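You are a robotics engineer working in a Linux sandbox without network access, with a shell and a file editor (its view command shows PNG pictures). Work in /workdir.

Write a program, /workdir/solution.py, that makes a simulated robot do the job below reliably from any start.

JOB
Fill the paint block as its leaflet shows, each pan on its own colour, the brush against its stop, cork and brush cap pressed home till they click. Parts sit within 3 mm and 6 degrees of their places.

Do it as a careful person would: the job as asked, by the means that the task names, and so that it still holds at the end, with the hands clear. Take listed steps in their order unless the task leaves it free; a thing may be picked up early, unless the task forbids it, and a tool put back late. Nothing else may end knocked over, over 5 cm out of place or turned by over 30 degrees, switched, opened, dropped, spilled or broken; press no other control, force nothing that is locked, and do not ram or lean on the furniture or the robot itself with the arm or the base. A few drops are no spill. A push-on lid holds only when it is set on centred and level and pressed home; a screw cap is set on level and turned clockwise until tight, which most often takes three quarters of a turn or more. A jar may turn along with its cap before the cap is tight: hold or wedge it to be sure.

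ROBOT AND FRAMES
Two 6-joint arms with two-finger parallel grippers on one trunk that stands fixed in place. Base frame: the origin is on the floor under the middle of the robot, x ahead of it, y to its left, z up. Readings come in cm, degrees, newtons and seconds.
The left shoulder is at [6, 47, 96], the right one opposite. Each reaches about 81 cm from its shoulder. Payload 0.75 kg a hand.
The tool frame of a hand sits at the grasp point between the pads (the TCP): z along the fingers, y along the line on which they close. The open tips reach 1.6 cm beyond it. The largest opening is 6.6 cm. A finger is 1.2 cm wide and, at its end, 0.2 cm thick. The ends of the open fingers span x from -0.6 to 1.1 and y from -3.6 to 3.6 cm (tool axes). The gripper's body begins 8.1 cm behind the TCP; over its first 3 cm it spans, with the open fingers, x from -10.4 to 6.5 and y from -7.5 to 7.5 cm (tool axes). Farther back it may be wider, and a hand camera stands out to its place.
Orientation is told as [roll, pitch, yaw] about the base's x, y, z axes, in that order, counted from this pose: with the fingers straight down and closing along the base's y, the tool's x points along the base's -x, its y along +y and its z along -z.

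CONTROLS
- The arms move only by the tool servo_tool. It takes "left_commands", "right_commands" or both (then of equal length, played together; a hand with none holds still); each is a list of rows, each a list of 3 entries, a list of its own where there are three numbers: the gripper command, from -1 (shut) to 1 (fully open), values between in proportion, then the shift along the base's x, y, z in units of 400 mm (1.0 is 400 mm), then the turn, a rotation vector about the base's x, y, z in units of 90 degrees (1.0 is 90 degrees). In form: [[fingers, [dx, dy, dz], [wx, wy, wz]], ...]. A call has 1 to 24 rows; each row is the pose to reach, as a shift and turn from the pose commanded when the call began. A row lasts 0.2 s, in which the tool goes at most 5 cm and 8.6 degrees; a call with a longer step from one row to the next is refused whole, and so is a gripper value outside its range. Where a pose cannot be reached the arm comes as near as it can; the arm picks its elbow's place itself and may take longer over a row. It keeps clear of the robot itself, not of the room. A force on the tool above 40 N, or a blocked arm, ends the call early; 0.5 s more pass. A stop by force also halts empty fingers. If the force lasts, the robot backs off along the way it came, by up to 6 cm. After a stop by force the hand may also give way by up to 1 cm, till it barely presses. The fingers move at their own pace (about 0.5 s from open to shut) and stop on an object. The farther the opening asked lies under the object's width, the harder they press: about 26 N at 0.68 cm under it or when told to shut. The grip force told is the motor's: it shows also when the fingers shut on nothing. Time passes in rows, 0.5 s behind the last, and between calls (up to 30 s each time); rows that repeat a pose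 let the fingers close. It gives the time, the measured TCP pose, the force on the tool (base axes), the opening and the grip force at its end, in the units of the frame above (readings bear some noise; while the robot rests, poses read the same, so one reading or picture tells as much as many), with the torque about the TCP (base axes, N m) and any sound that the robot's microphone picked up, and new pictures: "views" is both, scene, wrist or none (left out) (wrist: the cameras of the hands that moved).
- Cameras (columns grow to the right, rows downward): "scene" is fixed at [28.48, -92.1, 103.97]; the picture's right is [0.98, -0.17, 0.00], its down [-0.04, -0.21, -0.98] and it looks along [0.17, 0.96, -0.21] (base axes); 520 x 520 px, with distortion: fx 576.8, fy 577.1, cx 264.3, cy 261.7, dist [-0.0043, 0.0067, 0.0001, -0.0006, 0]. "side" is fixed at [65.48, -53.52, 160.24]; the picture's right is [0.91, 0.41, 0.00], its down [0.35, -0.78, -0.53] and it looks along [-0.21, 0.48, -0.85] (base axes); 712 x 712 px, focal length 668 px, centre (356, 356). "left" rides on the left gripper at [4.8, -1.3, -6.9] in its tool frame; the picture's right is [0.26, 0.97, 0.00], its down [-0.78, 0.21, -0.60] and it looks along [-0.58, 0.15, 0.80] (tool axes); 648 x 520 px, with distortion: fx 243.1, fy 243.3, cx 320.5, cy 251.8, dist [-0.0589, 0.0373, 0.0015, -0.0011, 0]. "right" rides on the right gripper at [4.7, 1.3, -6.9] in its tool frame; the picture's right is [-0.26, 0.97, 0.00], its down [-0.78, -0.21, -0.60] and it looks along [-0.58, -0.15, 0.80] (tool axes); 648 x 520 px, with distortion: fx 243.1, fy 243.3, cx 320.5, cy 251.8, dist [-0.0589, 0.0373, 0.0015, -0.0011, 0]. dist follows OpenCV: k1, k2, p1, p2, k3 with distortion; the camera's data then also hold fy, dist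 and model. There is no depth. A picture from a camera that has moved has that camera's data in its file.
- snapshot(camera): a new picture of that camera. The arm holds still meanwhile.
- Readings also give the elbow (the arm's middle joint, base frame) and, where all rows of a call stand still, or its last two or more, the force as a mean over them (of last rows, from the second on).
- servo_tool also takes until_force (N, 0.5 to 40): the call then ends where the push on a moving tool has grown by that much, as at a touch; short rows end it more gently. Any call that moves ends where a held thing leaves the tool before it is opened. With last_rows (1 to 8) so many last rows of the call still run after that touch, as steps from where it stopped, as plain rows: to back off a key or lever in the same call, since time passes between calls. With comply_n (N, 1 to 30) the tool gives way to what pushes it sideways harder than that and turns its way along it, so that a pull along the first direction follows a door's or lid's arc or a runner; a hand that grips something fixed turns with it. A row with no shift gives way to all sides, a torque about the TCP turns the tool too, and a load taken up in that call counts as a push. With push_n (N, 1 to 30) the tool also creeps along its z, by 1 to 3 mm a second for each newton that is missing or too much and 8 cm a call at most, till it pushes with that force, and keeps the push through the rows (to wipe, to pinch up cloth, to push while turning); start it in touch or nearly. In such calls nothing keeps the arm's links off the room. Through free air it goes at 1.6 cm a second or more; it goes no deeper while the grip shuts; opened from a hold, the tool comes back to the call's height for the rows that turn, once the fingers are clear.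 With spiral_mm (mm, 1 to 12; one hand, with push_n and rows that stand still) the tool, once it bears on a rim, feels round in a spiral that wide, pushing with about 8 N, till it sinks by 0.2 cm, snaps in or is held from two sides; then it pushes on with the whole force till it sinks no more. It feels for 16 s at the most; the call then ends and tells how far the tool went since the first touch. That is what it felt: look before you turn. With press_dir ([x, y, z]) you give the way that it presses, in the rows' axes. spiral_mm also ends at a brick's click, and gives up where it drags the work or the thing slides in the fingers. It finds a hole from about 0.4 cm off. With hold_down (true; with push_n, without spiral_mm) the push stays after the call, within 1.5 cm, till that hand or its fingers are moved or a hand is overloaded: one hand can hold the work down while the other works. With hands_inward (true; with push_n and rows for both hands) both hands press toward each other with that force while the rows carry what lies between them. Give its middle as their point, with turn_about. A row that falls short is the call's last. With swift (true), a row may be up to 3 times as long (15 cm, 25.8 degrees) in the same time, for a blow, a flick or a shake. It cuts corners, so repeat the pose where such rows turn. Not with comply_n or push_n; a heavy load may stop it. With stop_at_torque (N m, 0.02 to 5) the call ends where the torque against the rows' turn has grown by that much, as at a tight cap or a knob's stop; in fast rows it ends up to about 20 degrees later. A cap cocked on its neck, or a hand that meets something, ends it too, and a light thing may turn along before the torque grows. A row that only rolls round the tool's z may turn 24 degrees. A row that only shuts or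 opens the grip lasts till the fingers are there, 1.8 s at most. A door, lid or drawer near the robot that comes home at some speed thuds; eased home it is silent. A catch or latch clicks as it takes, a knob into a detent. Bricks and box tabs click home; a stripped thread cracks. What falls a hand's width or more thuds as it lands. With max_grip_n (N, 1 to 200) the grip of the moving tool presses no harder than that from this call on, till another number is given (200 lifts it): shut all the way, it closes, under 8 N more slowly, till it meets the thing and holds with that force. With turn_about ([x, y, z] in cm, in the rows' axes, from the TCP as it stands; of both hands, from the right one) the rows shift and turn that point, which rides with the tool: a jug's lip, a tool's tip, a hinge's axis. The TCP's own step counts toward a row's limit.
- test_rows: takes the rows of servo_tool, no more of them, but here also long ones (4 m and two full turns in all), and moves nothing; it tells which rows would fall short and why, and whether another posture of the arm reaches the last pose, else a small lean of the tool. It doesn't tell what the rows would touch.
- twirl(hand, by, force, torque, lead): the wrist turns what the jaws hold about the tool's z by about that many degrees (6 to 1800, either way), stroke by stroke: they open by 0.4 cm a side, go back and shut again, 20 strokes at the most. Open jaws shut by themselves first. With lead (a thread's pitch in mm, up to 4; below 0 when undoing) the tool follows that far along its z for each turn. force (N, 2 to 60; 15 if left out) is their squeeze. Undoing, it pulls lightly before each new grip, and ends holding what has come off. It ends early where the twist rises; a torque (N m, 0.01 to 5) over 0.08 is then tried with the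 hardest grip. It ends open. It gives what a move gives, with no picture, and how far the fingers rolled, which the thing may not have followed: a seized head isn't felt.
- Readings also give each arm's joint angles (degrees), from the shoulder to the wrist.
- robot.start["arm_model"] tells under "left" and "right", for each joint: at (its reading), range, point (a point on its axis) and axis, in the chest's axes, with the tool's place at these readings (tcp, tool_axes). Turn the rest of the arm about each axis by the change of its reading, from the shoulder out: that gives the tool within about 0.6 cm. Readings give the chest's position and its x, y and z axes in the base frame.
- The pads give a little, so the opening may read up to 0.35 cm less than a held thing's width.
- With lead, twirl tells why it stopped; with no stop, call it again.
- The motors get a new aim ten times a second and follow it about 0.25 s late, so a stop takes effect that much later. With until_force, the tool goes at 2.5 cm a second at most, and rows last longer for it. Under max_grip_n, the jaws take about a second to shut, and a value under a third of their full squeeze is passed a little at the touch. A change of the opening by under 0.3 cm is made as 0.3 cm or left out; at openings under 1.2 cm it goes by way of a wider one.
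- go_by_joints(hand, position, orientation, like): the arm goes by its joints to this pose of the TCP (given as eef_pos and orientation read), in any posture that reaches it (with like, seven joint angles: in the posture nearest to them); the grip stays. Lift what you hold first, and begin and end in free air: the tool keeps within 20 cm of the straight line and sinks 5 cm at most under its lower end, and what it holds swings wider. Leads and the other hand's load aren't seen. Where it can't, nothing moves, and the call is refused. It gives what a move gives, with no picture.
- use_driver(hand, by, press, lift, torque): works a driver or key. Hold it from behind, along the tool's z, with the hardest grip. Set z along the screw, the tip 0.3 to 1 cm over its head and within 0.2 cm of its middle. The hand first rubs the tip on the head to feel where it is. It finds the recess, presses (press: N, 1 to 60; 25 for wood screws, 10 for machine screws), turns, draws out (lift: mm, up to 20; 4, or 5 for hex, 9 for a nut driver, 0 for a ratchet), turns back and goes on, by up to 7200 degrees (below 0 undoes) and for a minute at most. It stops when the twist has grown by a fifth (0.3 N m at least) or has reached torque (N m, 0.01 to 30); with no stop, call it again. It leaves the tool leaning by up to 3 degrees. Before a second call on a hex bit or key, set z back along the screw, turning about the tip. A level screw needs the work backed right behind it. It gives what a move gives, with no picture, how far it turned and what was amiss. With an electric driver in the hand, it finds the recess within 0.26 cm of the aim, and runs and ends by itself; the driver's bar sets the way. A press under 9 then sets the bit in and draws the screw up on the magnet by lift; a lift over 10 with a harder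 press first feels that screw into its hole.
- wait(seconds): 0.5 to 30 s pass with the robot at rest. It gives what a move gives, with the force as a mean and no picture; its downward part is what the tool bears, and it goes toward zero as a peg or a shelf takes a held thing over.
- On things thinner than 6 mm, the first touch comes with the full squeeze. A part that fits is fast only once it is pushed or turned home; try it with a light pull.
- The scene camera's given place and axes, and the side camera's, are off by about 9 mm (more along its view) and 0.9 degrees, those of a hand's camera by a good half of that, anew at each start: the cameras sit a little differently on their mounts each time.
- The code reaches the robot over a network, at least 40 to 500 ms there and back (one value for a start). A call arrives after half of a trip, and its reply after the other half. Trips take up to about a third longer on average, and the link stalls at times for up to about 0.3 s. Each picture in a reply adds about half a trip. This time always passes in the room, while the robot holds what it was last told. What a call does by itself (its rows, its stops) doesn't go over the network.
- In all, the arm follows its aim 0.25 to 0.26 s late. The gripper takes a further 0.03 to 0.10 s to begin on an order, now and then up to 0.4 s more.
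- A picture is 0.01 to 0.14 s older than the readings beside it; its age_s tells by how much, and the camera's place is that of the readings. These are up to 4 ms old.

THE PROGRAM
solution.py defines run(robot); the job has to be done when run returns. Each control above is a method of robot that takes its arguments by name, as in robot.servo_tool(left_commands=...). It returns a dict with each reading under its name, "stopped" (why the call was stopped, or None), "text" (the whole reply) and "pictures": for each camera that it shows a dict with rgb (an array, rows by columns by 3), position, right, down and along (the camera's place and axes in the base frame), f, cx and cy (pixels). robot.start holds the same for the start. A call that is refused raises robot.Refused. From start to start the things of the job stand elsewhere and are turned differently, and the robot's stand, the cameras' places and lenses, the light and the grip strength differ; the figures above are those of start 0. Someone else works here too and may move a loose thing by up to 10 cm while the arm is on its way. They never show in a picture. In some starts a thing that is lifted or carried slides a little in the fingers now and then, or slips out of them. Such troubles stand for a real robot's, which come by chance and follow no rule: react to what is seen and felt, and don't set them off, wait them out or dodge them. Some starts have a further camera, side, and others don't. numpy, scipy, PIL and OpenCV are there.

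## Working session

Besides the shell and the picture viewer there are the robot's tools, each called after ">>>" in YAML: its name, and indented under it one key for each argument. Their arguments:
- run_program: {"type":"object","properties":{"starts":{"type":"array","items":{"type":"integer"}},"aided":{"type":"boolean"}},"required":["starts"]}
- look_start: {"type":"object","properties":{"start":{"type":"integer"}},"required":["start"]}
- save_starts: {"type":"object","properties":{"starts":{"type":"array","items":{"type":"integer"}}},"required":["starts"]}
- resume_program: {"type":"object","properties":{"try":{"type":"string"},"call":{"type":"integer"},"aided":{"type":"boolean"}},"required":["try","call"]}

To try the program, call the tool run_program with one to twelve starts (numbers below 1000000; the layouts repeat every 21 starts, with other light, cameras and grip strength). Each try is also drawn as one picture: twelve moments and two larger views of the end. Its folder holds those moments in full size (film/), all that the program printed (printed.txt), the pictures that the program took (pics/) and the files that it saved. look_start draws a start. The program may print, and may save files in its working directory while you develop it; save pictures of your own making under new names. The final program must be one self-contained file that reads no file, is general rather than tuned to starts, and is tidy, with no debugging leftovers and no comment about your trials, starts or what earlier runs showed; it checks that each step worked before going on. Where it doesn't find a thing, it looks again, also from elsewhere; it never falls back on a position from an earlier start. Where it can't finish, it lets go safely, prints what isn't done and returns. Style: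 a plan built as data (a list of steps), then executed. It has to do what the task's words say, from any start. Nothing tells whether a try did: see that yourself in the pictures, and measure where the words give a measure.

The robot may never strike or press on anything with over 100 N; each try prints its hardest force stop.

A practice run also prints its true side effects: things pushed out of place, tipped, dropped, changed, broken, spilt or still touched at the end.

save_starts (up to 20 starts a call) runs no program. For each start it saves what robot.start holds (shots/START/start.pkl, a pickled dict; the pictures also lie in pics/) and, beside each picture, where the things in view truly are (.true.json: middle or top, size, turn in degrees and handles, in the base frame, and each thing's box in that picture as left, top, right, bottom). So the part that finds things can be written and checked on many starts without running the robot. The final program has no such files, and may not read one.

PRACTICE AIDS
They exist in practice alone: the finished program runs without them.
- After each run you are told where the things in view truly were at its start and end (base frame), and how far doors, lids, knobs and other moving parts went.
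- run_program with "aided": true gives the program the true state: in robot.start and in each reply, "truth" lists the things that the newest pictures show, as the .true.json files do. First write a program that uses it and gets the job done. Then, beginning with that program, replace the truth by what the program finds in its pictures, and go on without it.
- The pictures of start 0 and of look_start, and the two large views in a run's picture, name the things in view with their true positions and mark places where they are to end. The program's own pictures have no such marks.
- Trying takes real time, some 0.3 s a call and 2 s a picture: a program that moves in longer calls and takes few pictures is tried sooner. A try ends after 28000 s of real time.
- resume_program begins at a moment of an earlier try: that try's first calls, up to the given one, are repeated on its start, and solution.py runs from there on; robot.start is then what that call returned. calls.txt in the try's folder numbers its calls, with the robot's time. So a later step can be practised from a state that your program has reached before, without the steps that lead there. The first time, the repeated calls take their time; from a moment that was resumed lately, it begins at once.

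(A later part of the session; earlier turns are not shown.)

>>> run_program:
  starts: [52,53,58,62,63,64,65,66,67,68,69,70]

```text
start 52: the program ran to its end; ended at 919 s after 319 calls; force stops 0; side effects: none; picture: runs/023_start52/film.png
truly, at the start (base frame, cm): paint block middle [56.2, -17.0, 75.3], turned -90.0 degrees; yellow paint pan middle [49.1, 1.8, 74.8], turned -93.0 degrees; orange paint pan middle [62.2, 8.1, 74.8], turned -170.0 degrees; red paint pan middle [41.8, -16.4, 74.8], turned -170.0 degrees; pink paint pan middle [62.4, -1.4, 74.8], turned -123.0 degrees; purple paint pan middle [47.8, 15.6, 74.8], turned -140.0 degrees; blue paint pan middle [55.2, 1.6, 74.8], turned -166.0 degrees; green paint pan middle [42.7, -6.2, 74.8], turned 37.0 degrees; brown paint pan middle [44.1, 8.9, 74.8], turned -115.0 degrees; black paint pan middle [56.3, 12.9, 74.8], turned -102.0 degrees; teal water pot middle [52.8, -34.1, 76.1], turned 2.0 degrees; white mixing dish middle [54.3, -42.0, 74.9], turned -128.0 degrees; pocket brush middle [42.2, -26.1, 75.2], turned 16.0 degrees; cork stopper middle [62.8, -32.0, 75.1], turned -25.0 degrees; brass brush cap middle [51.9, -52.3, 74.6], turned 158.0 degrees; brush rest middle [41.9, -24.6, 74.6], turned -74.0 degrees
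truly, at the end (base frame, cm): paint block middle [45.7, -3.3, 75.3], turned -92.0 degrees; yellow paint pan middle [51.4, 3.7, 75.7], turned -89.0 degrees; orange paint pan middle [51.4, -0.7, 75.7], turned 179.0 degrees; red paint pan middle [51.2, -5.0, 75.7], turned -167.0 degrees; pink paint pan middle [47.1, 3.9, 75.7], turned -31.0 degrees; purple paint pan middle [46.9, -0.6, 75.7], turned -143.0 degrees; blue paint pan middle [46.8, -4.9, 75.7], turned 135.0 degrees; green paint pan middle [42.6, 4.0, 75.7], turned 74.0 degrees; brown paint pan middle [42.6, -0.4, 75.7], turned -123.0 degrees; black paint pan middle [42.5, -4.8, 75.7], turned -123.0 degrees; teal water pot middle [50.6, -19.8, 76.0], turned -25.0 degrees; white mixing dish middle [43.8, -9.9, 75.8], turned -71.0 degrees; pocket brush middle [42.2, -26.1, 75.2], turned 17.0 degrees; cork stopper middle [62.8, -32.0, 75.1], turned -25.0 degrees; brass brush cap middle [51.9, -52.3, 74.6], turned 158.0 degrees; iris leaf quill middle [28.2, 34.3, 75.2], turned 0.0 degrees
(let go of dish )
seat the dish: the held thing left the tool
seat the dish: the dish sits badly in the fingers
(let go of pot )
seat the pot: the held thing left the tool
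seat the pot: not in sight: pot
seat the pot: not in sight: pot
seat the pot: not in sight: pot
seat the pot: not in sight: pot
seat the pot: not in sight: pot
not done: seat the pot; cork the pot; lay the brush against its stop; lead the cap over the bristles; press the cap home; see that the capped brush lies against its stop; check the filled block

start 53: the program ran to its end; ended at 770 s after 253 calls; force stops 0; side effects: none; picture: runs/023_start53/film.png
truly, at the start (base frame, cm): paint block middle [51.1, -7.2, 75.3], turned 21.0 degrees; yellow paint pan middle [53.6, 16.4, 74.8], turned -119.0 degrees; orange paint pan middle [58.2, 26.7, 74.8], turned -150.0 degrees; red paint pan middle [39.5, 12.3, 74.8], turned 46.0 degrees; pink paint pan middle [59.9, 7.6, 74.8], turned 107.0 degrees; purple paint pan middle [40.2, 26.3, 74.8], turned 133.0 degrees; blue paint pan middle [65.0, 12.4, 74.8], turned 109.0 degrees; green paint pan middle [54.0, 10.1, 74.8], turned -67.0 degrees; brown paint pan middle [48.6, 9.8, 74.8], turned -80.0 degrees; black paint pan middle [41.2, 20.5, 74.8], turned 64.0 degrees; teal water pot middle [61.2, -24.3, 76.1], turned -149.0 degrees; white mixing dish middle [60.4, -40.5, 74.9], turned 69.0 degrees; pocket brush middle [44.4, -26.7, 75.2], turned 20.0 degrees; cork stopper middle [41.8, -43.1, 75.1], turned 150.0 degrees; brass brush cap middle [52.1, -34.3, 74.6], turned -51.0 degrees; brush rest middle [43.9, -25.2, 74.6], turned -70.0 degrees
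truly, at the end (base frame, cm): paint block middle [45.3, -1.9, 75.3], turned -79.0 degrees; yellow paint pan middle [49.5, 6.2, 75.7], turned -129.0 degrees; orange paint pan middle [50.3, 1.9, 75.7], turned -105.0 degrees; red paint pan middle [51.2, -2.5, 75.7], turned 15.0 degrees; pink paint pan middle [45.2, 5.4, 75.7], turned 99.0 degrees; purple paint pan middle [46.0, 1.1, 75.7], turned 162.0 degrees; blue paint pan middle [46.9, -3.3, 75.7], turned 88.0 degrees; green paint pan middle [40.9, 4.6, 75.7], turned -110.0 degrees; brown paint pan middle [41.7, 0.2, 75.7], turned -72.0 degrees; black paint pan middle [42.5, -4.0, 75.7], turned 57.0 degrees; teal water pot middle [51.5, -7.6, 77.0], turned -130.0 degrees; white mixing dish middle [45.0, -8.7, 75.8], turned 114.0 degrees; pocket brush middle [38.7, -2.9, 76.2], turned 10.0 degrees; cork stopper middle [51.5, -7.6, 79.3], turned -172.0 degrees; brass brush cap middle [39.5, -7.6, 76.2], turned 10.0 degrees; iris leaf quill middle [28.2, 44.3, 75.2], turned 0.0 degrees
(let go of dish )
seat the dish: the held thing left the tool
seat the dish: the right arm stopped: stopped in row 13 (right hand): the held thing left the tool; the commanded pose is now the measured one
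(let go of cap )
lead the cap over the bristles: the held thing left the tool
the paint block is filled

start 58: the program ran to its end; ended at 756 s after 288 calls; force stops 0; side effects: none; picture: runs/023_start58/film.png
truly, at the start (base frame, cm): paint block middle [58.9, -15.2, 75.3], turned -91.0 degrees; yellow paint pan middle [48.5, 8.9, 74.8], turned -170.0 degrees; orange paint pan middle [65.0, 15.7, 74.8], turned -21.0 degrees; red paint pan middle [45.7, -3.3, 74.8], turned -52.0 degrees; pink paint pan middle [53.1, 0.8, 74.8], turned -151.0 degrees; purple paint pan middle [42.2, 18.0, 74.8], turned -74.0 degrees; blue paint pan middle [55.0, 9.5, 74.8], turned -161.0 degrees; green paint pan middle [44.4, -9.6, 74.8], turned 39.0 degrees; brown paint pan middle [40.7, 9.3, 74.8], turned 175.0 degrees; black paint pan middle [57.0, 15.6, 74.8], turned 114.0 degrees; teal water pot middle [37.4, -31.5, 76.1], turned 30.0 degrees; white mixing dish middle [37.0, -2.7, 74.9], turned -33.0 degrees; pocket brush middle [44.6, -23.3, 75.2], turned 18.0 degrees; cork stopper middle [51.8, -43.5, 75.1], turned 32.0 degrees; brass brush cap middle [59.9, -37.1, 74.6], turned -167.0 degrees; brush rest middle [44.2, -21.8, 74.6], turned -72.0 degrees
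truly, at the end (base frame, cm): paint block middle [46.3, -4.3, 75.3], turned -94.0 degrees; yellow paint pan middle [52.4, 2.5, 75.7], turned -173.0 degrees; orange paint pan middle [52.0, -1.9, 75.7], turned -39.0 degrees; red paint pan middle [51.7, -6.3, 75.7], turned -58.0 degrees; pink paint pan middle [48.0, 2.8, 75.7], turned -163.0 degrees; purple paint pan middle [47.7, -1.6, 75.7], turned -64.0 degrees; blue paint pan middle [47.4, -5.9, 75.7], turned -176.0 degrees; green paint pan middle [43.6, 3.1, 75.7], turned 47.0 degrees; brown paint pan middle [43.3, -1.2, 75.7], turned 180.0 degrees; black paint pan middle [42.9, -5.6, 75.7], turned 90.0 degrees; teal water pot middle [50.7, -11.3, 77.0], turned 42.0 degrees; white mixing dish middle [44.1, -10.8, 75.8], turned -33.0 degrees; pocket brush middle [39.6, -3.6, 76.2], turned -5.0 degrees; cork stopper middle [50.7, -11.3, 79.3], turned 70.0 degrees; brass brush cap middle [39.2, -8.4, 76.2], turned 175.0 degrees; iris leaf quill middle [28.2, 39.3, 75.2], turned 0.0 degrees
(let go of dish )
seat the dish: the held thing left the tool
(let go of pot )
seat the pot: the held thing left the tool
lead the cap over the bristles: the right arm has no free way there
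(let go of cap )
make safe: the held thing left the tool
lead the cap over the bristles: a hand is not free
the paint block is filled

start 62: the program ran to its end; ended at 723 s after 267 calls; force stops 0; side effects: none; picture: runs/023_start62/film.png
truly, at the start (base frame, cm): paint block middle [56.2, -7.0, 75.3], turned -90.0 degrees; yellow paint pan middle [45.0, 9.4, 74.8], turned -75.0 degrees; orange paint pan middle [57.6, 20.0, 74.8], turned -93.0 degrees; red paint pan middle [37.6, -7.1, 74.8], turned -178.0 degrees; pink paint pan middle [62.2, 9.8, 74.8], turned -109.0 degrees; purple paint pan middle [44.5, 20.5, 74.8], turned 137.0 degrees; blue paint pan middle [63.8, 17.8, 74.8], turned -129.0 degrees; green paint pan middle [56.0, 9.0, 74.8], turned 164.0 degrees; brown paint pan middle [42.2, 3.3, 74.8], turned -102.0 degrees; black paint pan middle [47.5, 14.9, 74.8], turned -118.0 degrees; teal water pot middle [66.1, -38.3, 76.1], turned -123.0 degrees; white mixing dish middle [60.7, -27.6, 74.9], turned 40.0 degrees; pocket brush middle [40.2, -21.0, 75.2], turned -11.0 degrees; cork stopper middle [40.6, -33.6, 75.1], turned 60.0 degrees; brass brush cap middle [50.4, -38.0, 74.6], turned -146.0 degrees; brush rest middle [40.6, -19.5, 74.6], turned -101.0 degrees
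truly, at the end (base frame, cm): paint block middle [45.7, 1.1, 75.3], turned -91.0 degrees; yellow paint pan middle [51.3, 8.2, 75.7], turned -72.0 degrees; orange paint pan middle [51.3, 3.9, 75.7], turned -109.0 degrees; red paint pan middle [51.2, -0.6, 75.7], turned -174.0 degrees; pink paint pan middle [46.9, 8.2, 75.7], turned -123.0 degrees; purple paint pan middle [46.9, 3.8, 75.7], turned 125.0 degrees; blue paint pan middle [46.9, -0.6, 75.7], turned -152.0 degrees; green paint pan middle [42.5, 8.3, 75.7], turned 154.0 degrees; brown paint pan middle [42.5, 3.9, 75.7], turned -71.0 degrees; black paint pan middle [42.4, -0.6, 75.7], turned -133.0 degrees; teal water pot middle [50.6, -5.6, 77.0], turned -88.0 degrees; white mixing dish middle [44.0, -5.5, 75.8], turned 88.0 degrees; pocket brush middle [39.0, 1.4, 76.3], turned -1.0 degrees; cork stopper middle [50.6, -5.6, 79.3], turned 81.0 degrees; brass brush cap middle [45.4, -21.0, 74.7], turned 143.0 degrees; iris leaf quill middle [28.2, 44.3, 75.2], turned 0.0 degrees
(let go of red )
seat the red pan: the held thing left the tool
(let go of cork )
cork the pot: the held thing left the tool
(let go of brush )
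lay the brush against its stop: the held thing left the tool
(let go of cap )
lead the cap over the bristles: the held thing left the tool
lead the cap over the bristles: the right arm stopped: stopped in row 7 (right hand): the held thing left the tool; the commanded pose is now the measured one
lead the cap over the bristles: the cap is out of reach
lead the cap over the bristles: the cap is out of reach
lead the cap over the bristles: the cap is out of reach
lead the cap over the bristles: the cap is out of reach
not done: lead the cap over the bristles; press the cap home; see that the capped brush lies against its stop; check the filled block

start 63: the program ran to its end; ended at 784 s after 284 calls; force stops 0; side effects: none; picture: runs/023_start63/film.png
truly, at the start (base frame, cm): paint block middle [55.0, -7.1, 75.3], turned -98.0 degrees; yellow paint pan middle [53.0, 24.3, 74.8], turned 145.0 degrees; orange paint pan middle [52.5, 17.6, 74.8], turned -84.0 degrees; red paint pan middle [39.5, -6.5, 74.8], turned 55.0 degrees; pink paint pan middle [62.1, 12.1, 74.8], turned -113.0 degrees; purple paint pan middle [40.6, 25.5, 74.8], turned -78.0 degrees; blue paint pan middle [60.5, 17.3, 74.8], turned 82.0 degrees; green paint pan middle [55.3, 8.4, 74.8], turned -90.0 degrees; brown paint pan middle [40.7, 12.9, 74.8], turned -21.0 degrees; black paint pan middle [42.4, 19.0, 74.8], turned -140.0 degrees; teal water pot middle [50.3, -43.4, 76.1], turned 66.0 degrees; white mixing dish middle [58.3, -32.1, 74.9], turned 167.0 degrees; pocket brush middle [40.9, -18.4, 75.2], turned -4.0 degrees; cork stopper middle [39.7, -30.3, 75.1], turned -80.0 degrees; brass brush cap middle [52.0, -22.1, 74.6], turned -27.0 degrees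; brush rest middle [41.1, -16.9, 74.6], turned -94.0 degrees
truly, at the end (base frame, cm): paint block middle [45.7, 2.1, 75.3], turned -100.0 degrees; yellow paint pan middle [52.4, 8.2, 75.7], turned 131.0 degrees; orange paint pan middle [51.7, 3.9, 75.7], turned -95.0 degrees; red paint pan middle [50.9, -0.5, 75.7], turned 41.0 degrees; pink paint pan middle [48.0, 9.1, 75.7], turned -123.0 degrees; purple paint pan middle [47.4, 4.6, 75.7], turned -101.0 degrees; blue paint pan middle [46.6, 0.3, 75.7], turned 61.0 degrees; green paint pan middle [43.8, 9.8, 75.7], turned -97.0 degrees; brown paint pan middle [43.0, 5.4, 75.7], turned -34.0 degrees; black paint pan middle [42.3, 1.1, 75.7], turned -154.0 degrees; teal water pot middle [49.4, -5.3, 77.0], turned 108.0 degrees; white mixing dish middle [42.9, -4.1, 75.8], turned -149.0 degrees; pocket brush middle [39.1, 3.6, 76.2], turned -10.0 degrees; cork stopper middle [49.4, -5.3, 79.3], turned -58.0 degrees; brass brush cap middle [38.2, -1.2, 76.2], turned -10.0 degrees; iris leaf quill middle [28.2, 44.3, 75.2], turned 0.0 degrees
(let go of purple )
seat the purple pan: the held thing left the tool
(let go of dish )
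seat the dish: the held thing left the tool
(let go of cork )
cork the pot: the held thing left the tool
(let go of cap )
lead the cap over the bristles: the held thing left the tool
the paint block is filled

start 64: the program ran to its end; ended at 592 s after 234 calls; force stops 0; side effects: none; picture: runs/023_start64/film.png
truly, at the start (base frame, cm): paint block middle [56.9, 0.4, 75.3], turned -91.0 degrees; yellow paint pan middle [55.4, 24.9, 74.8], turned 116.0 degrees; orange paint pan middle [58.1, 34.0, 74.8], turned -97.0 degrees; red paint pan middle [49.6, 23.9, 74.8], turned 52.0 degrees; pink paint pan middle [60.8, 17.4, 74.8], turned -88.0 degrees; purple paint pan middle [41.8, 34.5, 74.8], turned 74.0 degrees; blue paint pan middle [67.2, 28.4, 74.8], turned -102.0 degrees; green paint pan middle [39.3, 9.0, 74.8], turned -91.0 degrees; brown paint pan middle [43.4, 15.4, 74.8], turned 12.0 degrees; black paint pan middle [46.9, 32.5, 74.8], turned -91.0 degrees; teal water pot middle [63.7, -16.7, 76.1], turned 148.0 degrees; white mixing dish middle [68.2, -27.1, 74.9], turned -29.0 degrees; pocket brush middle [42.3, -16.7, 75.2], turned -14.0 degrees; cork stopper middle [43.3, -28.5, 75.1], turned 99.0 degrees; brass brush cap middle [51.5, -15.1, 74.6], turned 65.0 degrees; brush rest middle [42.7, -15.3, 74.6], turned -104.0 degrees
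truly, at the end (base frame, cm): paint block middle [45.6, 2.4, 75.3], turned -90.0 degrees; yellow paint pan middle [51.2, 9.6, 75.7], turned 100.0 degrees; orange paint pan middle [51.2, 5.2, 75.7], turned -126.0 degrees; red paint pan middle [51.2, 0.8, 75.7], turned 34.0 degrees; pink paint pan middle [46.8, 9.6, 75.7], turned -103.0 degrees; purple paint pan middle [46.8, 5.3, 75.7], turned 47.0 degrees; blue paint pan middle [46.7, 0.8, 75.7], turned -134.0 degrees; green paint pan middle [42.4, 9.7, 75.7], turned -78.0 degrees; brown paint pan middle [42.4, 5.3, 75.7], turned 43.0 degrees; black paint pan middle [42.4, 0.9, 75.7], turned -123.0 degrees; teal water pot middle [50.5, -4.2, 77.0], turned 165.0 degrees; white mixing dish middle [43.9, -4.2, 75.8], turned 11.0 degrees; pocket brush middle [38.9, 2.8, 76.2], turned 179.0 degrees; cork stopper middle [50.5, -4.2, 79.3], turned 118.0 degrees; brass brush cap middle [38.8, -2.1, 76.2], turned -1.0 degrees; iris leaf quill middle [28.2, 54.3, 75.2], turned 0.0 degrees
(let go of blue )
seat the blue pan: the held thing left the tool
(let go of brush )
lay the brush against its stop: the held thing left the tool
the paint block is filled

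start 65: the program ran to its end; ended at 778 s after 256 calls; force stops 0; side effects: none; picture: runs/023_start65/film.png
truly, at the start (base frame, cm): paint block middle [54.9, 2.8, 75.3], turned -97.0 degrees; yellow paint pan middle [64.8, 24.2, 74.8], turned -123.0 degrees; orange paint pan middle [58.7, 31.1, 74.8], turned -81.0 degrees; red paint pan middle [59.4, 16.9, 74.8], turned -11.0 degrees; pink paint pan middle [64.6, 17.5, 74.8], turned -90.0 degrees; purple paint pan middle [40.1, 30.2, 74.8], turned -93.0 degrees; blue paint pan middle [53.2, 27.2, 74.8], turned -100.0 degrees; green paint pan middle [52.2, 17.9, 74.8], turned -171.0 degrees; brown paint pan middle [39.8, 14.4, 74.8], turned -54.0 degrees; black paint pan middle [40.6, 21.2, 74.8], turned 78.0 degrees; teal water pot middle [41.2, 4.5, 76.1], turned -1.0 degrees; white mixing dish middle [54.1, -17.2, 74.9], turned -109.0 degrees; pocket brush middle [45.2, -17.3, 75.2], turned 28.0 degrees; cork stopper middle [60.9, -28.6, 75.1], turned 19.0 degrees; brass brush cap middle [43.7, -28.1, 74.6], turned -133.0 degrees; brush rest middle [44.6, -16.0, 74.6], turned -62.0 degrees
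truly, at the end (base frame, cm): paint block middle [46.1, 0.9, 75.3], turned -96.0 degrees; yellow paint pan middle [52.5, 7.5, 75.7], turned -151.0 degrees; orange paint pan middle [52.0, 3.1, 75.7], turned -108.0 degrees; red paint pan middle [51.5, -1.4, 75.7], turned -26.0 degrees; pink paint pan middle [48.1, 7.9, 75.7], turned -106.0 degrees; purple paint pan middle [47.6, 3.5, 75.7], turned -112.0 degrees; blue paint pan middle [47.2, -0.9, 75.7], turned -127.0 degrees; green paint pan middle [46.1, 16.4, 74.8], turned -165.0 degrees; brown paint pan middle [43.3, 4.0, 75.7], turned -49.0 degrees; black paint pan middle [42.8, -0.3, 75.7], turned 63.0 degrees; teal water pot middle [40.2, -22.6, 76.1], turned 9.0 degrees; white mixing dish middle [54.1, -17.2, 74.9], turned -109.0 degrees; pocket brush middle [45.2, -17.3, 75.2], turned 28.0 degrees; cork stopper middle [60.9, -28.6, 75.1], turned 19.0 degrees; brass brush cap middle [43.7, -28.1, 74.6], turned -133.0 degrees; flax quill middle [32.2, 54.3, 75.2], turned 180.0 degrees
(let go of pot )
draw the block near: the held thing left the tool
(let go of red )
seat the red pan: the held thing left the tool
(let go of green )
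seat the green pan: the held thing left the tool
seat the green pan: not in sight: green
seat the green pan: not in sight: green
seat the green pan: not in sight: green
seat the green pan: not in sight: green
seat the green pan: not in sight: green
not done: seat the green pan; seat the dish; seat the pot; cork the pot; lay the brush against its stop; lead the cap over the bristles; press the cap home; see that the capped brush lies against its stop; check the filled block

start 66: the program ran to its end; ended at 646 s after 252 calls; force stops 0; side effects: none; picture: runs/023_start66/film.png
truly, at the start (base frame, cm): paint block middle [58.6, 0.6, 75.3], turned -89.0 degrees; yellow paint pan middle [59.8, 15.7, 74.8], turned -81.0 degrees; orange paint pan middle [70.7, 32.8, 74.8], turned 2.0 degrees; red paint pan middle [46.3, 17.6, 74.8], turned -179.0 degrees; pink paint pan middle [64.5, 24.1, 74.8], turned -60.0 degrees; purple paint pan middle [51.2, 26.4, 74.8], turned -25.0 degrees; blue paint pan middle [45.9, 27.1, 74.8], turned -108.0 degrees; green paint pan middle [44.9, 11.4, 74.8], turned -71.0 degrees; brown paint pan middle [41.1, 22.2, 74.8], turned 85.0 degrees; black paint pan middle [51.2, 35.9, 74.8], turned 8.0 degrees; teal water pot middle [43.3, 4.9, 76.1], turned 142.0 degrees; white mixing dish middle [47.4, -30.8, 74.9], turned 108.0 degrees; pocket brush middle [42.0, -18.1, 75.2], turned 12.0 degrees; cork stopper middle [61.5, -31.4, 75.1], turned 61.0 degrees; brass brush cap middle [57.1, -16.9, 74.6], turned -35.0 degrees; brush rest middle [41.7, -16.7, 74.6], turned -78.0 degrees
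truly, at the end (base frame, cm): paint block middle [45.3, 4.3, 75.3], turned -90.0 degrees; yellow paint pan middle [50.8, 11.5, 75.7], turned -99.0 degrees; orange paint pan middle [50.9, 7.1, 75.7], turned -8.0 degrees; red paint pan middle [50.8, 2.7, 75.7], turned 172.0 degrees; pink paint pan middle [46.4, 11.5, 75.7], turned -80.0 degrees; purple paint pan middle [46.4, 7.1, 75.7], turned -45.0 degrees; blue paint pan middle [46.4, 2.7, 75.7], turned -130.0 degrees; green paint pan middle [42.1, 11.5, 75.7], turned -64.0 degrees; brown paint pan middle [42.0, 7.1, 75.7], turned 121.0 degrees; black paint pan middle [42.0, 2.8, 75.7], turned 40.0 degrees; teal water pot middle [50.2, -2.3, 77.0], turned 162.0 degrees; white mixing dish middle [43.6, -2.3, 75.8], turned 129.0 degrees; pocket brush middle [38.5, 4.6, 76.2], turned 0.0 degrees; cork stopper middle [50.2, -2.3, 79.3], turned 91.0 degrees; brass brush cap middle [38.5, -0.2, 76.2], turned 179.0 degrees; flax quill middle [32.2, 54.3, 75.2], turned 180.0 degrees
(let go of pot )
draw the block near: the held thing left the tool
(let go of brown )
seat the brown pan: the held thing left the tool
(let go of dish )
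seat the dish: the held thing left the tool
the paint block is filled

start 67: the program ran to its end; ended at 841 s after 317 calls; force stops 0; side effects: none; picture: runs/023_start67/film.png
truly, at the start (base frame, cm): paint block middle [58.5, 3.7, 75.3], turned -87.0 degrees; yellow paint pan middle [63.5, 23.6, 74.8], turned 157.0 degrees; orange paint pan middle [62.1, 31.2, 74.8], turned -144.0 degrees; red paint pan middle [43.9, 15.6, 74.8], turned -120.0 degrees; pink paint pan middle [63.4, 18.0, 74.8], turned -171.0 degrees; purple paint pan middle [46.8, 21.5, 74.8], turned -95.0 degrees; blue paint pan middle [57.8, 24.5, 74.8], turned -110.0 degrees; green paint pan middle [52.1, 20.0, 74.8], turned -77.0 degrees; brown paint pan middle [44.7, 34.6, 74.8], turned -112.0 degrees; black paint pan middle [44.9, 26.9, 74.8], turned -88.0 degrees; teal water pot middle [59.5, -13.2, 76.1], turned -162.0 degrees; white mixing dish middle [43.0, 0.8, 74.9], turned 124.0 degrees; pocket brush middle [49.3, -14.6, 75.2], turned 25.0 degrees; cork stopper middle [63.9, -23.6, 75.1], turned -171.0 degrees; brass brush cap middle [40.6, -27.3, 74.6], turned 156.0 degrees; brush rest middle [48.7, -13.3, 74.6], turned -65.0 degrees
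truly, at the end (base frame, cm): paint block middle [45.3, 5.0, 75.3], turned -87.0 degrees; yellow paint pan middle [50.5, 12.5, 75.7], turned 140.0 degrees; orange paint pan middle [50.7, 8.0, 75.7], turned -170.0 degrees; red paint pan middle [50.9, 3.6, 75.7], turned -124.0 degrees; pink paint pan middle [46.1, 12.2, 75.7], turned 174.0 degrees; purple paint pan middle [46.3, 7.8, 75.7], turned -108.0 degrees; blue paint pan middle [46.5, 3.5, 75.7], turned -134.0 degrees; green paint pan middle [41.7, 12.0, 75.7], turned -92.0 degrees; brown paint pan middle [42.0, 7.7, 75.7], turned -132.0 degrees; black paint pan middle [42.2, 3.2, 75.7], turned -102.0 degrees; teal water pot middle [50.6, -1.4, 77.0], turned -148.0 degrees; white mixing dish middle [44.0, -1.7, 75.8], turned 149.0 degrees; pocket brush middle [19.0, 3.3, 5.2], turned 38.0 degrees; cork stopper middle [50.6, -1.4, 79.3], turned -146.0 degrees; brass brush cap middle [40.6, -27.3, 74.6], turned 156.0 degrees; iris leaf quill middle [28.2, 54.4, 75.2], turned 0.0 degrees
(let go of green )
seat the green pan: the held thing left the tool
(let go of dish )
seat the dish: the held thing left the tool
seat the dish: the right arm stopped: stopped in row 10 (right hand): the held thing left the tool; the commanded pose is now the measured one
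(let go of pot )
seat the pot: the held thing left the tool
lay the brush against its stop: the brush sits badly in the fingers
(let go of brush )
lay the brush against its stop: the held thing left the tool
lay the brush against its stop: not in sight: brush
lay the brush against its stop: not in sight: brush
lay the brush against its stop: not in sight: brush
lay the brush against its stop: not in sight: brush
not done: lay the brush against its stop; lead the cap over the bristles; press the cap home; see that the capped brush lies against its stop; check the filled block

start 68: the program ran to its end; ended at 777 s after 266 calls; force stops 0; side effects: none; picture: runs/023_start68/film.png
truly, at the start (base frame, cm): paint block middle [59.5, -2.5, 75.3], turned -89.0 degrees; yellow paint pan middle [59.3, 22.0, 74.8], turned -91.0 degrees; orange paint pan middle [72.4, 27.2, 74.8], turned -58.0 degrees; red paint pan middle [41.8, -1.6, 74.8], turned -8.0 degrees; pink paint pan middle [61.0, 13.3, 74.8], turned -91.0 degrees; purple paint pan middle [40.5, 23.2, 74.8], turned 104.0 degrees; blue paint pan middle [53.2, 19.7, 74.8], turned -150.0 degrees; green paint pan middle [53.6, 11.5, 74.8], turned -94.0 degrees; brown paint pan middle [43.1, 8.4, 74.8], turned -127.0 degrees; black paint pan middle [49.1, 29.0, 74.8], turned 35.0 degrees; teal water pot middle [41.5, -9.5, 76.1], turned -144.0 degrees; white mixing dish middle [54.6, -39.8, 74.9], turned -52.0 degrees; pocket brush middle [56.4, -27.8, 75.2], turned -2.0 degrees; cork stopper middle [71.5, -29.3, 75.1], turned -162.0 degrees; brass brush cap middle [44.5, -32.2, 74.6], turned -47.0 degrees; brush rest middle [56.6, -26.4, 74.6], turned -92.0 degrees
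truly, at the end (base frame, cm): paint block middle [46.1, -2.4, 75.3], turned -91.0 degrees; yellow paint pan middle [51.8, 4.8, 75.7], turned -109.0 degrees; orange paint pan middle [51.8, 0.4, 75.7], turned -87.0 degrees; red paint pan middle [51.6, -4.1, 75.7], turned -17.0 degrees; pink paint pan middle [47.4, 4.8, 75.7], turned -106.0 degrees; purple paint pan middle [47.4, 0.3, 75.7], turned 90.0 degrees; blue paint pan middle [47.3, -4.1, 75.7], turned -170.0 degrees; green paint pan middle [43.0, 4.8, 75.7], turned -106.0 degrees; brown paint pan middle [42.9, 0.4, 75.7], turned -132.0 degrees; black paint pan middle [42.9, -4.0, 75.7], turned 3.0 degrees; teal water pot middle [51.1, -9.1, 77.0], turned -150.0 degrees; white mixing dish middle [44.5, -9.0, 75.8], turned 40.0 degrees; pocket brush middle [39.4, -2.0, 76.2], turned -1.0 degrees; cork stopper middle [51.1, -9.1, 79.3], turned -137.0 degrees; brass brush cap middle [39.3, -6.9, 76.2], turned 179.0 degrees; flax quill middle [32.2, 49.3, 75.2], turned 180.0 degrees
(let go of purple )
seat the purple pan: the held thing left the tool
(let go of dish )
seat the dish: the held thing left the tool
seat the dish: the dish sits badly in the fingers
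the paint block is filled

start 69: the program ran to its end; ended at 724 s after 256 calls; force stops 0; side effects: none; picture: runs/023_start69/film.png
truly, at the start (base frame, cm): paint block middle [57.5, -6.7, 75.3], turned -92.0 degrees; yellow paint pan middle [50.8, 16.2, 74.8], turned -64.0 degrees; orange paint pan middle [58.7, 23.4, 74.8], turned -120.0 degrees; red paint pan middle [45.3, 15.7, 74.8], turned -175.0 degrees; pink paint pan middle [60.4, 7.5, 74.8], turned -96.0 degrees; purple paint pan middle [45.7, 25.4, 74.8], turned -51.0 degrees; blue paint pan middle [63.7, 17.2, 74.8], turned -69.0 degrees; green paint pan middle [42.7, 5.8, 74.8], turned -99.0 degrees; brown paint pan middle [37.7, 16.4, 74.8], turned -75.0 degrees; black paint pan middle [53.0, 24.6, 74.8], turned -21.0 degrees; teal water pot middle [66.2, -36.7, 76.1], turned -1.0 degrees; white mixing dish middle [40.7, -10.6, 74.9], turned 5.0 degrees; pocket brush middle [41.0, -23.2, 75.2], turned 9.0 degrees; cork stopper middle [53.8, -24.4, 75.1], turned 29.0 degrees; brass brush cap middle [46.1, -33.2, 74.6], turned -140.0 degrees; brush rest middle [40.9, -21.7, 74.6], turned -81.0 degrees
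truly, at the end (base frame, cm): paint block middle [46.0, 1.6, 75.3], turned -94.0 degrees; yellow paint pan middle [52.0, 8.4, 75.7], turned -69.0 degrees; orange paint pan middle [51.8, 4.1, 75.7], turned -140.0 degrees; red paint pan middle [51.4, -0.4, 75.7], turned -173.0 degrees; pink paint pan middle [47.6, 8.7, 75.7], turned -120.0 degrees; purple paint pan middle [47.3, 4.3, 75.7], turned -54.0 degrees; blue paint pan middle [47.1, 0.0, 75.7], turned -91.0 degrees; green paint pan middle [42.0, 20.0, 74.8], turned -88.0 degrees; brown paint pan middle [40.1, 15.0, 75.4], turned -120.0 degrees; black paint pan middle [42.7, 0.2, 75.7], turned -47.0 degrees; teal water pot middle [66.2, -36.7, 76.1], turned -1.0 degrees; white mixing dish middle [53.3, -31.5, 74.9], turned -14.0 degrees; pocket brush middle [41.0, -23.2, 75.2], turned 9.0 degrees; cork stopper middle [53.8, -24.4, 75.1], turned 29.0 degrees; brass brush cap middle [46.1, -33.2, 74.6], turned -140.0 degrees; flax quill middle [32.2, 44.3, 75.2], turned 180.0 degrees
(let go of red )
seat the red pan: the held thing left the tool
(let go of purple )
seat the purple pan: the held thing left the tool
(let go of brown )
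seat the brown pan: the held thing left the tool
seat the brown pan: not in sight: brown
seat the brown pan: not in sight: brown
seat the brown pan: not in sight: brown
seat the brown pan: not in sight: brown
seat the brown pan: not in sight: brown
not done: seat the brown pan; seat the green pan; seat the dish; seat the pot; cork the pot; lay the brush against its stop; lead the cap over the bristles; press the cap home; see that the capped brush lies against its stop; check the filled block

start 70: the program ran to its end; ended at 865 s after 304 calls; force stops 0; side effects: none; picture: runs/023_start70/film.png
truly, at the start (base frame, cm): paint block middle [58.7, -8.3, 75.3], turned -88.0 degrees; yellow paint pan middle [54.1, 14.6, 74.8], turned 52.0 degrees; orange paint pan middle [64.5, 18.4, 74.8], turned -153.0 degrees; red paint pan middle [38.7, 7.5, 74.8], turned -99.0 degrees; pink paint pan middle [58.3, 7.7, 74.8], turned -97.0 degrees; purple paint pan middle [42.4, 25.3, 74.8], turned -36.0 degrees; blue paint pan middle [65.3, 12.3, 74.8], turned -145.0 degrees; green paint pan middle [49.3, 5.9, 74.8], turned 170.0 degrees; brown paint pan middle [41.3, 15.2, 74.8], turned 133.0 degrees; black paint pan middle [46.7, 17.2, 74.8], turned -108.0 degrees; teal water pot middle [45.3, -16.0, 76.1], turned -71.0 degrees; white mixing dish middle [42.2, -4.2, 74.9], turned 63.0 degrees; pocket brush middle [41.1, -26.3, 75.2], turned 16.0 degrees; cork stopper middle [53.8, -42.1, 75.1], turned 69.0 degrees; brass brush cap middle [52.4, -29.2, 74.6], turned -10.0 degrees; brush rest middle [40.7, -24.9, 74.6], turned -74.0 degrees
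truly, at the end (base frame, cm): paint block middle [46.0, 1.2, 75.3], turned -90.0 degrees; yellow paint pan middle [51.7, 8.4, 75.7], turned 53.0 degrees; orange paint pan middle [51.6, 4.0, 75.7], turned -170.0 degrees; red paint pan middle [51.7, -0.4, 75.7], turned -124.0 degrees; pink paint pan middle [47.3, 8.4, 75.7], turned -104.0 degrees; purple paint pan middle [47.3, 4.0, 75.7], turned -2.0 degrees; blue paint pan middle [47.3, -0.5, 75.7], turned -164.0 degrees; green paint pan middle [42.9, 8.4, 75.7], turned 166.0 degrees; brown paint pan middle [42.9, 4.0, 75.7], turned 124.0 degrees; black paint pan middle [42.8, -0.4, 75.7], turned -103.0 degrees; teal water pot middle [51.0, -5.5, 77.0], turned -65.0 degrees; white mixing dish middle [44.4, -5.4, 75.8], turned 60.0 degrees; pocket brush middle [39.4, 1.5, 76.2], turned -1.0 degrees; cork stopper middle [51.0, -5.5, 79.3], turned 110.0 degrees; brass brush cap middle [39.3, -3.3, 76.2], turned 179.0 degrees; iris leaf quill middle [28.2, 44.4, 75.2], turned 0.0 degrees
(let go of blue )
seat the blue pan: the held thing left the tool
(let go of purple )
seat the purple pan: the held thing left the tool
(let go of black )
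seat the black pan: the held thing left the tool
(let go of cork )
cork the pot: the held thing left the tool
the paint block is filled
```

```bash
cd /workdir && wc -l src/*.py && cat build.py && ls runs | tail -30
```

```text
    95 src/a_geometry.py
    45 src/b_kit.py
   312 src/c_vision.py
   253 src/d_arm.py
    87 src/e_sight.py
   241 src/f_finding.py
    97 src/g_bench.py
   264 src/h_scene.py
   258 src/i_hands.py
   142 src/j_block.py
   272 src/k_job.py
    41 src/l_run.py
  2107 total
import sys,glob
parts=[open(f).read().rstrip('\n') for f in sorted(glob.glob('/workdir/src/*.py'))]
if len(sys.argv)>1:
    parts+= [open(f).read() for f in sys.argv[1:]]
open('/workdir/solution.py','w').write('\n\n\n'.join(parts).rstrip('\n')+'\n')
021_start12
021_start41
021_start44
021_start47
021_start49
021_start5
022_start50
022_start51
022_start52
022_start53
022_start54
022_start55
022_start56
022_start57
022_start58
022_start59
022_start60
022_start61
023_start52
023_start53
023_start58
023_start62
023_start63
023_start64
023_start65
023_start66
023_start67
023_start68
023_start69
023_start70
```

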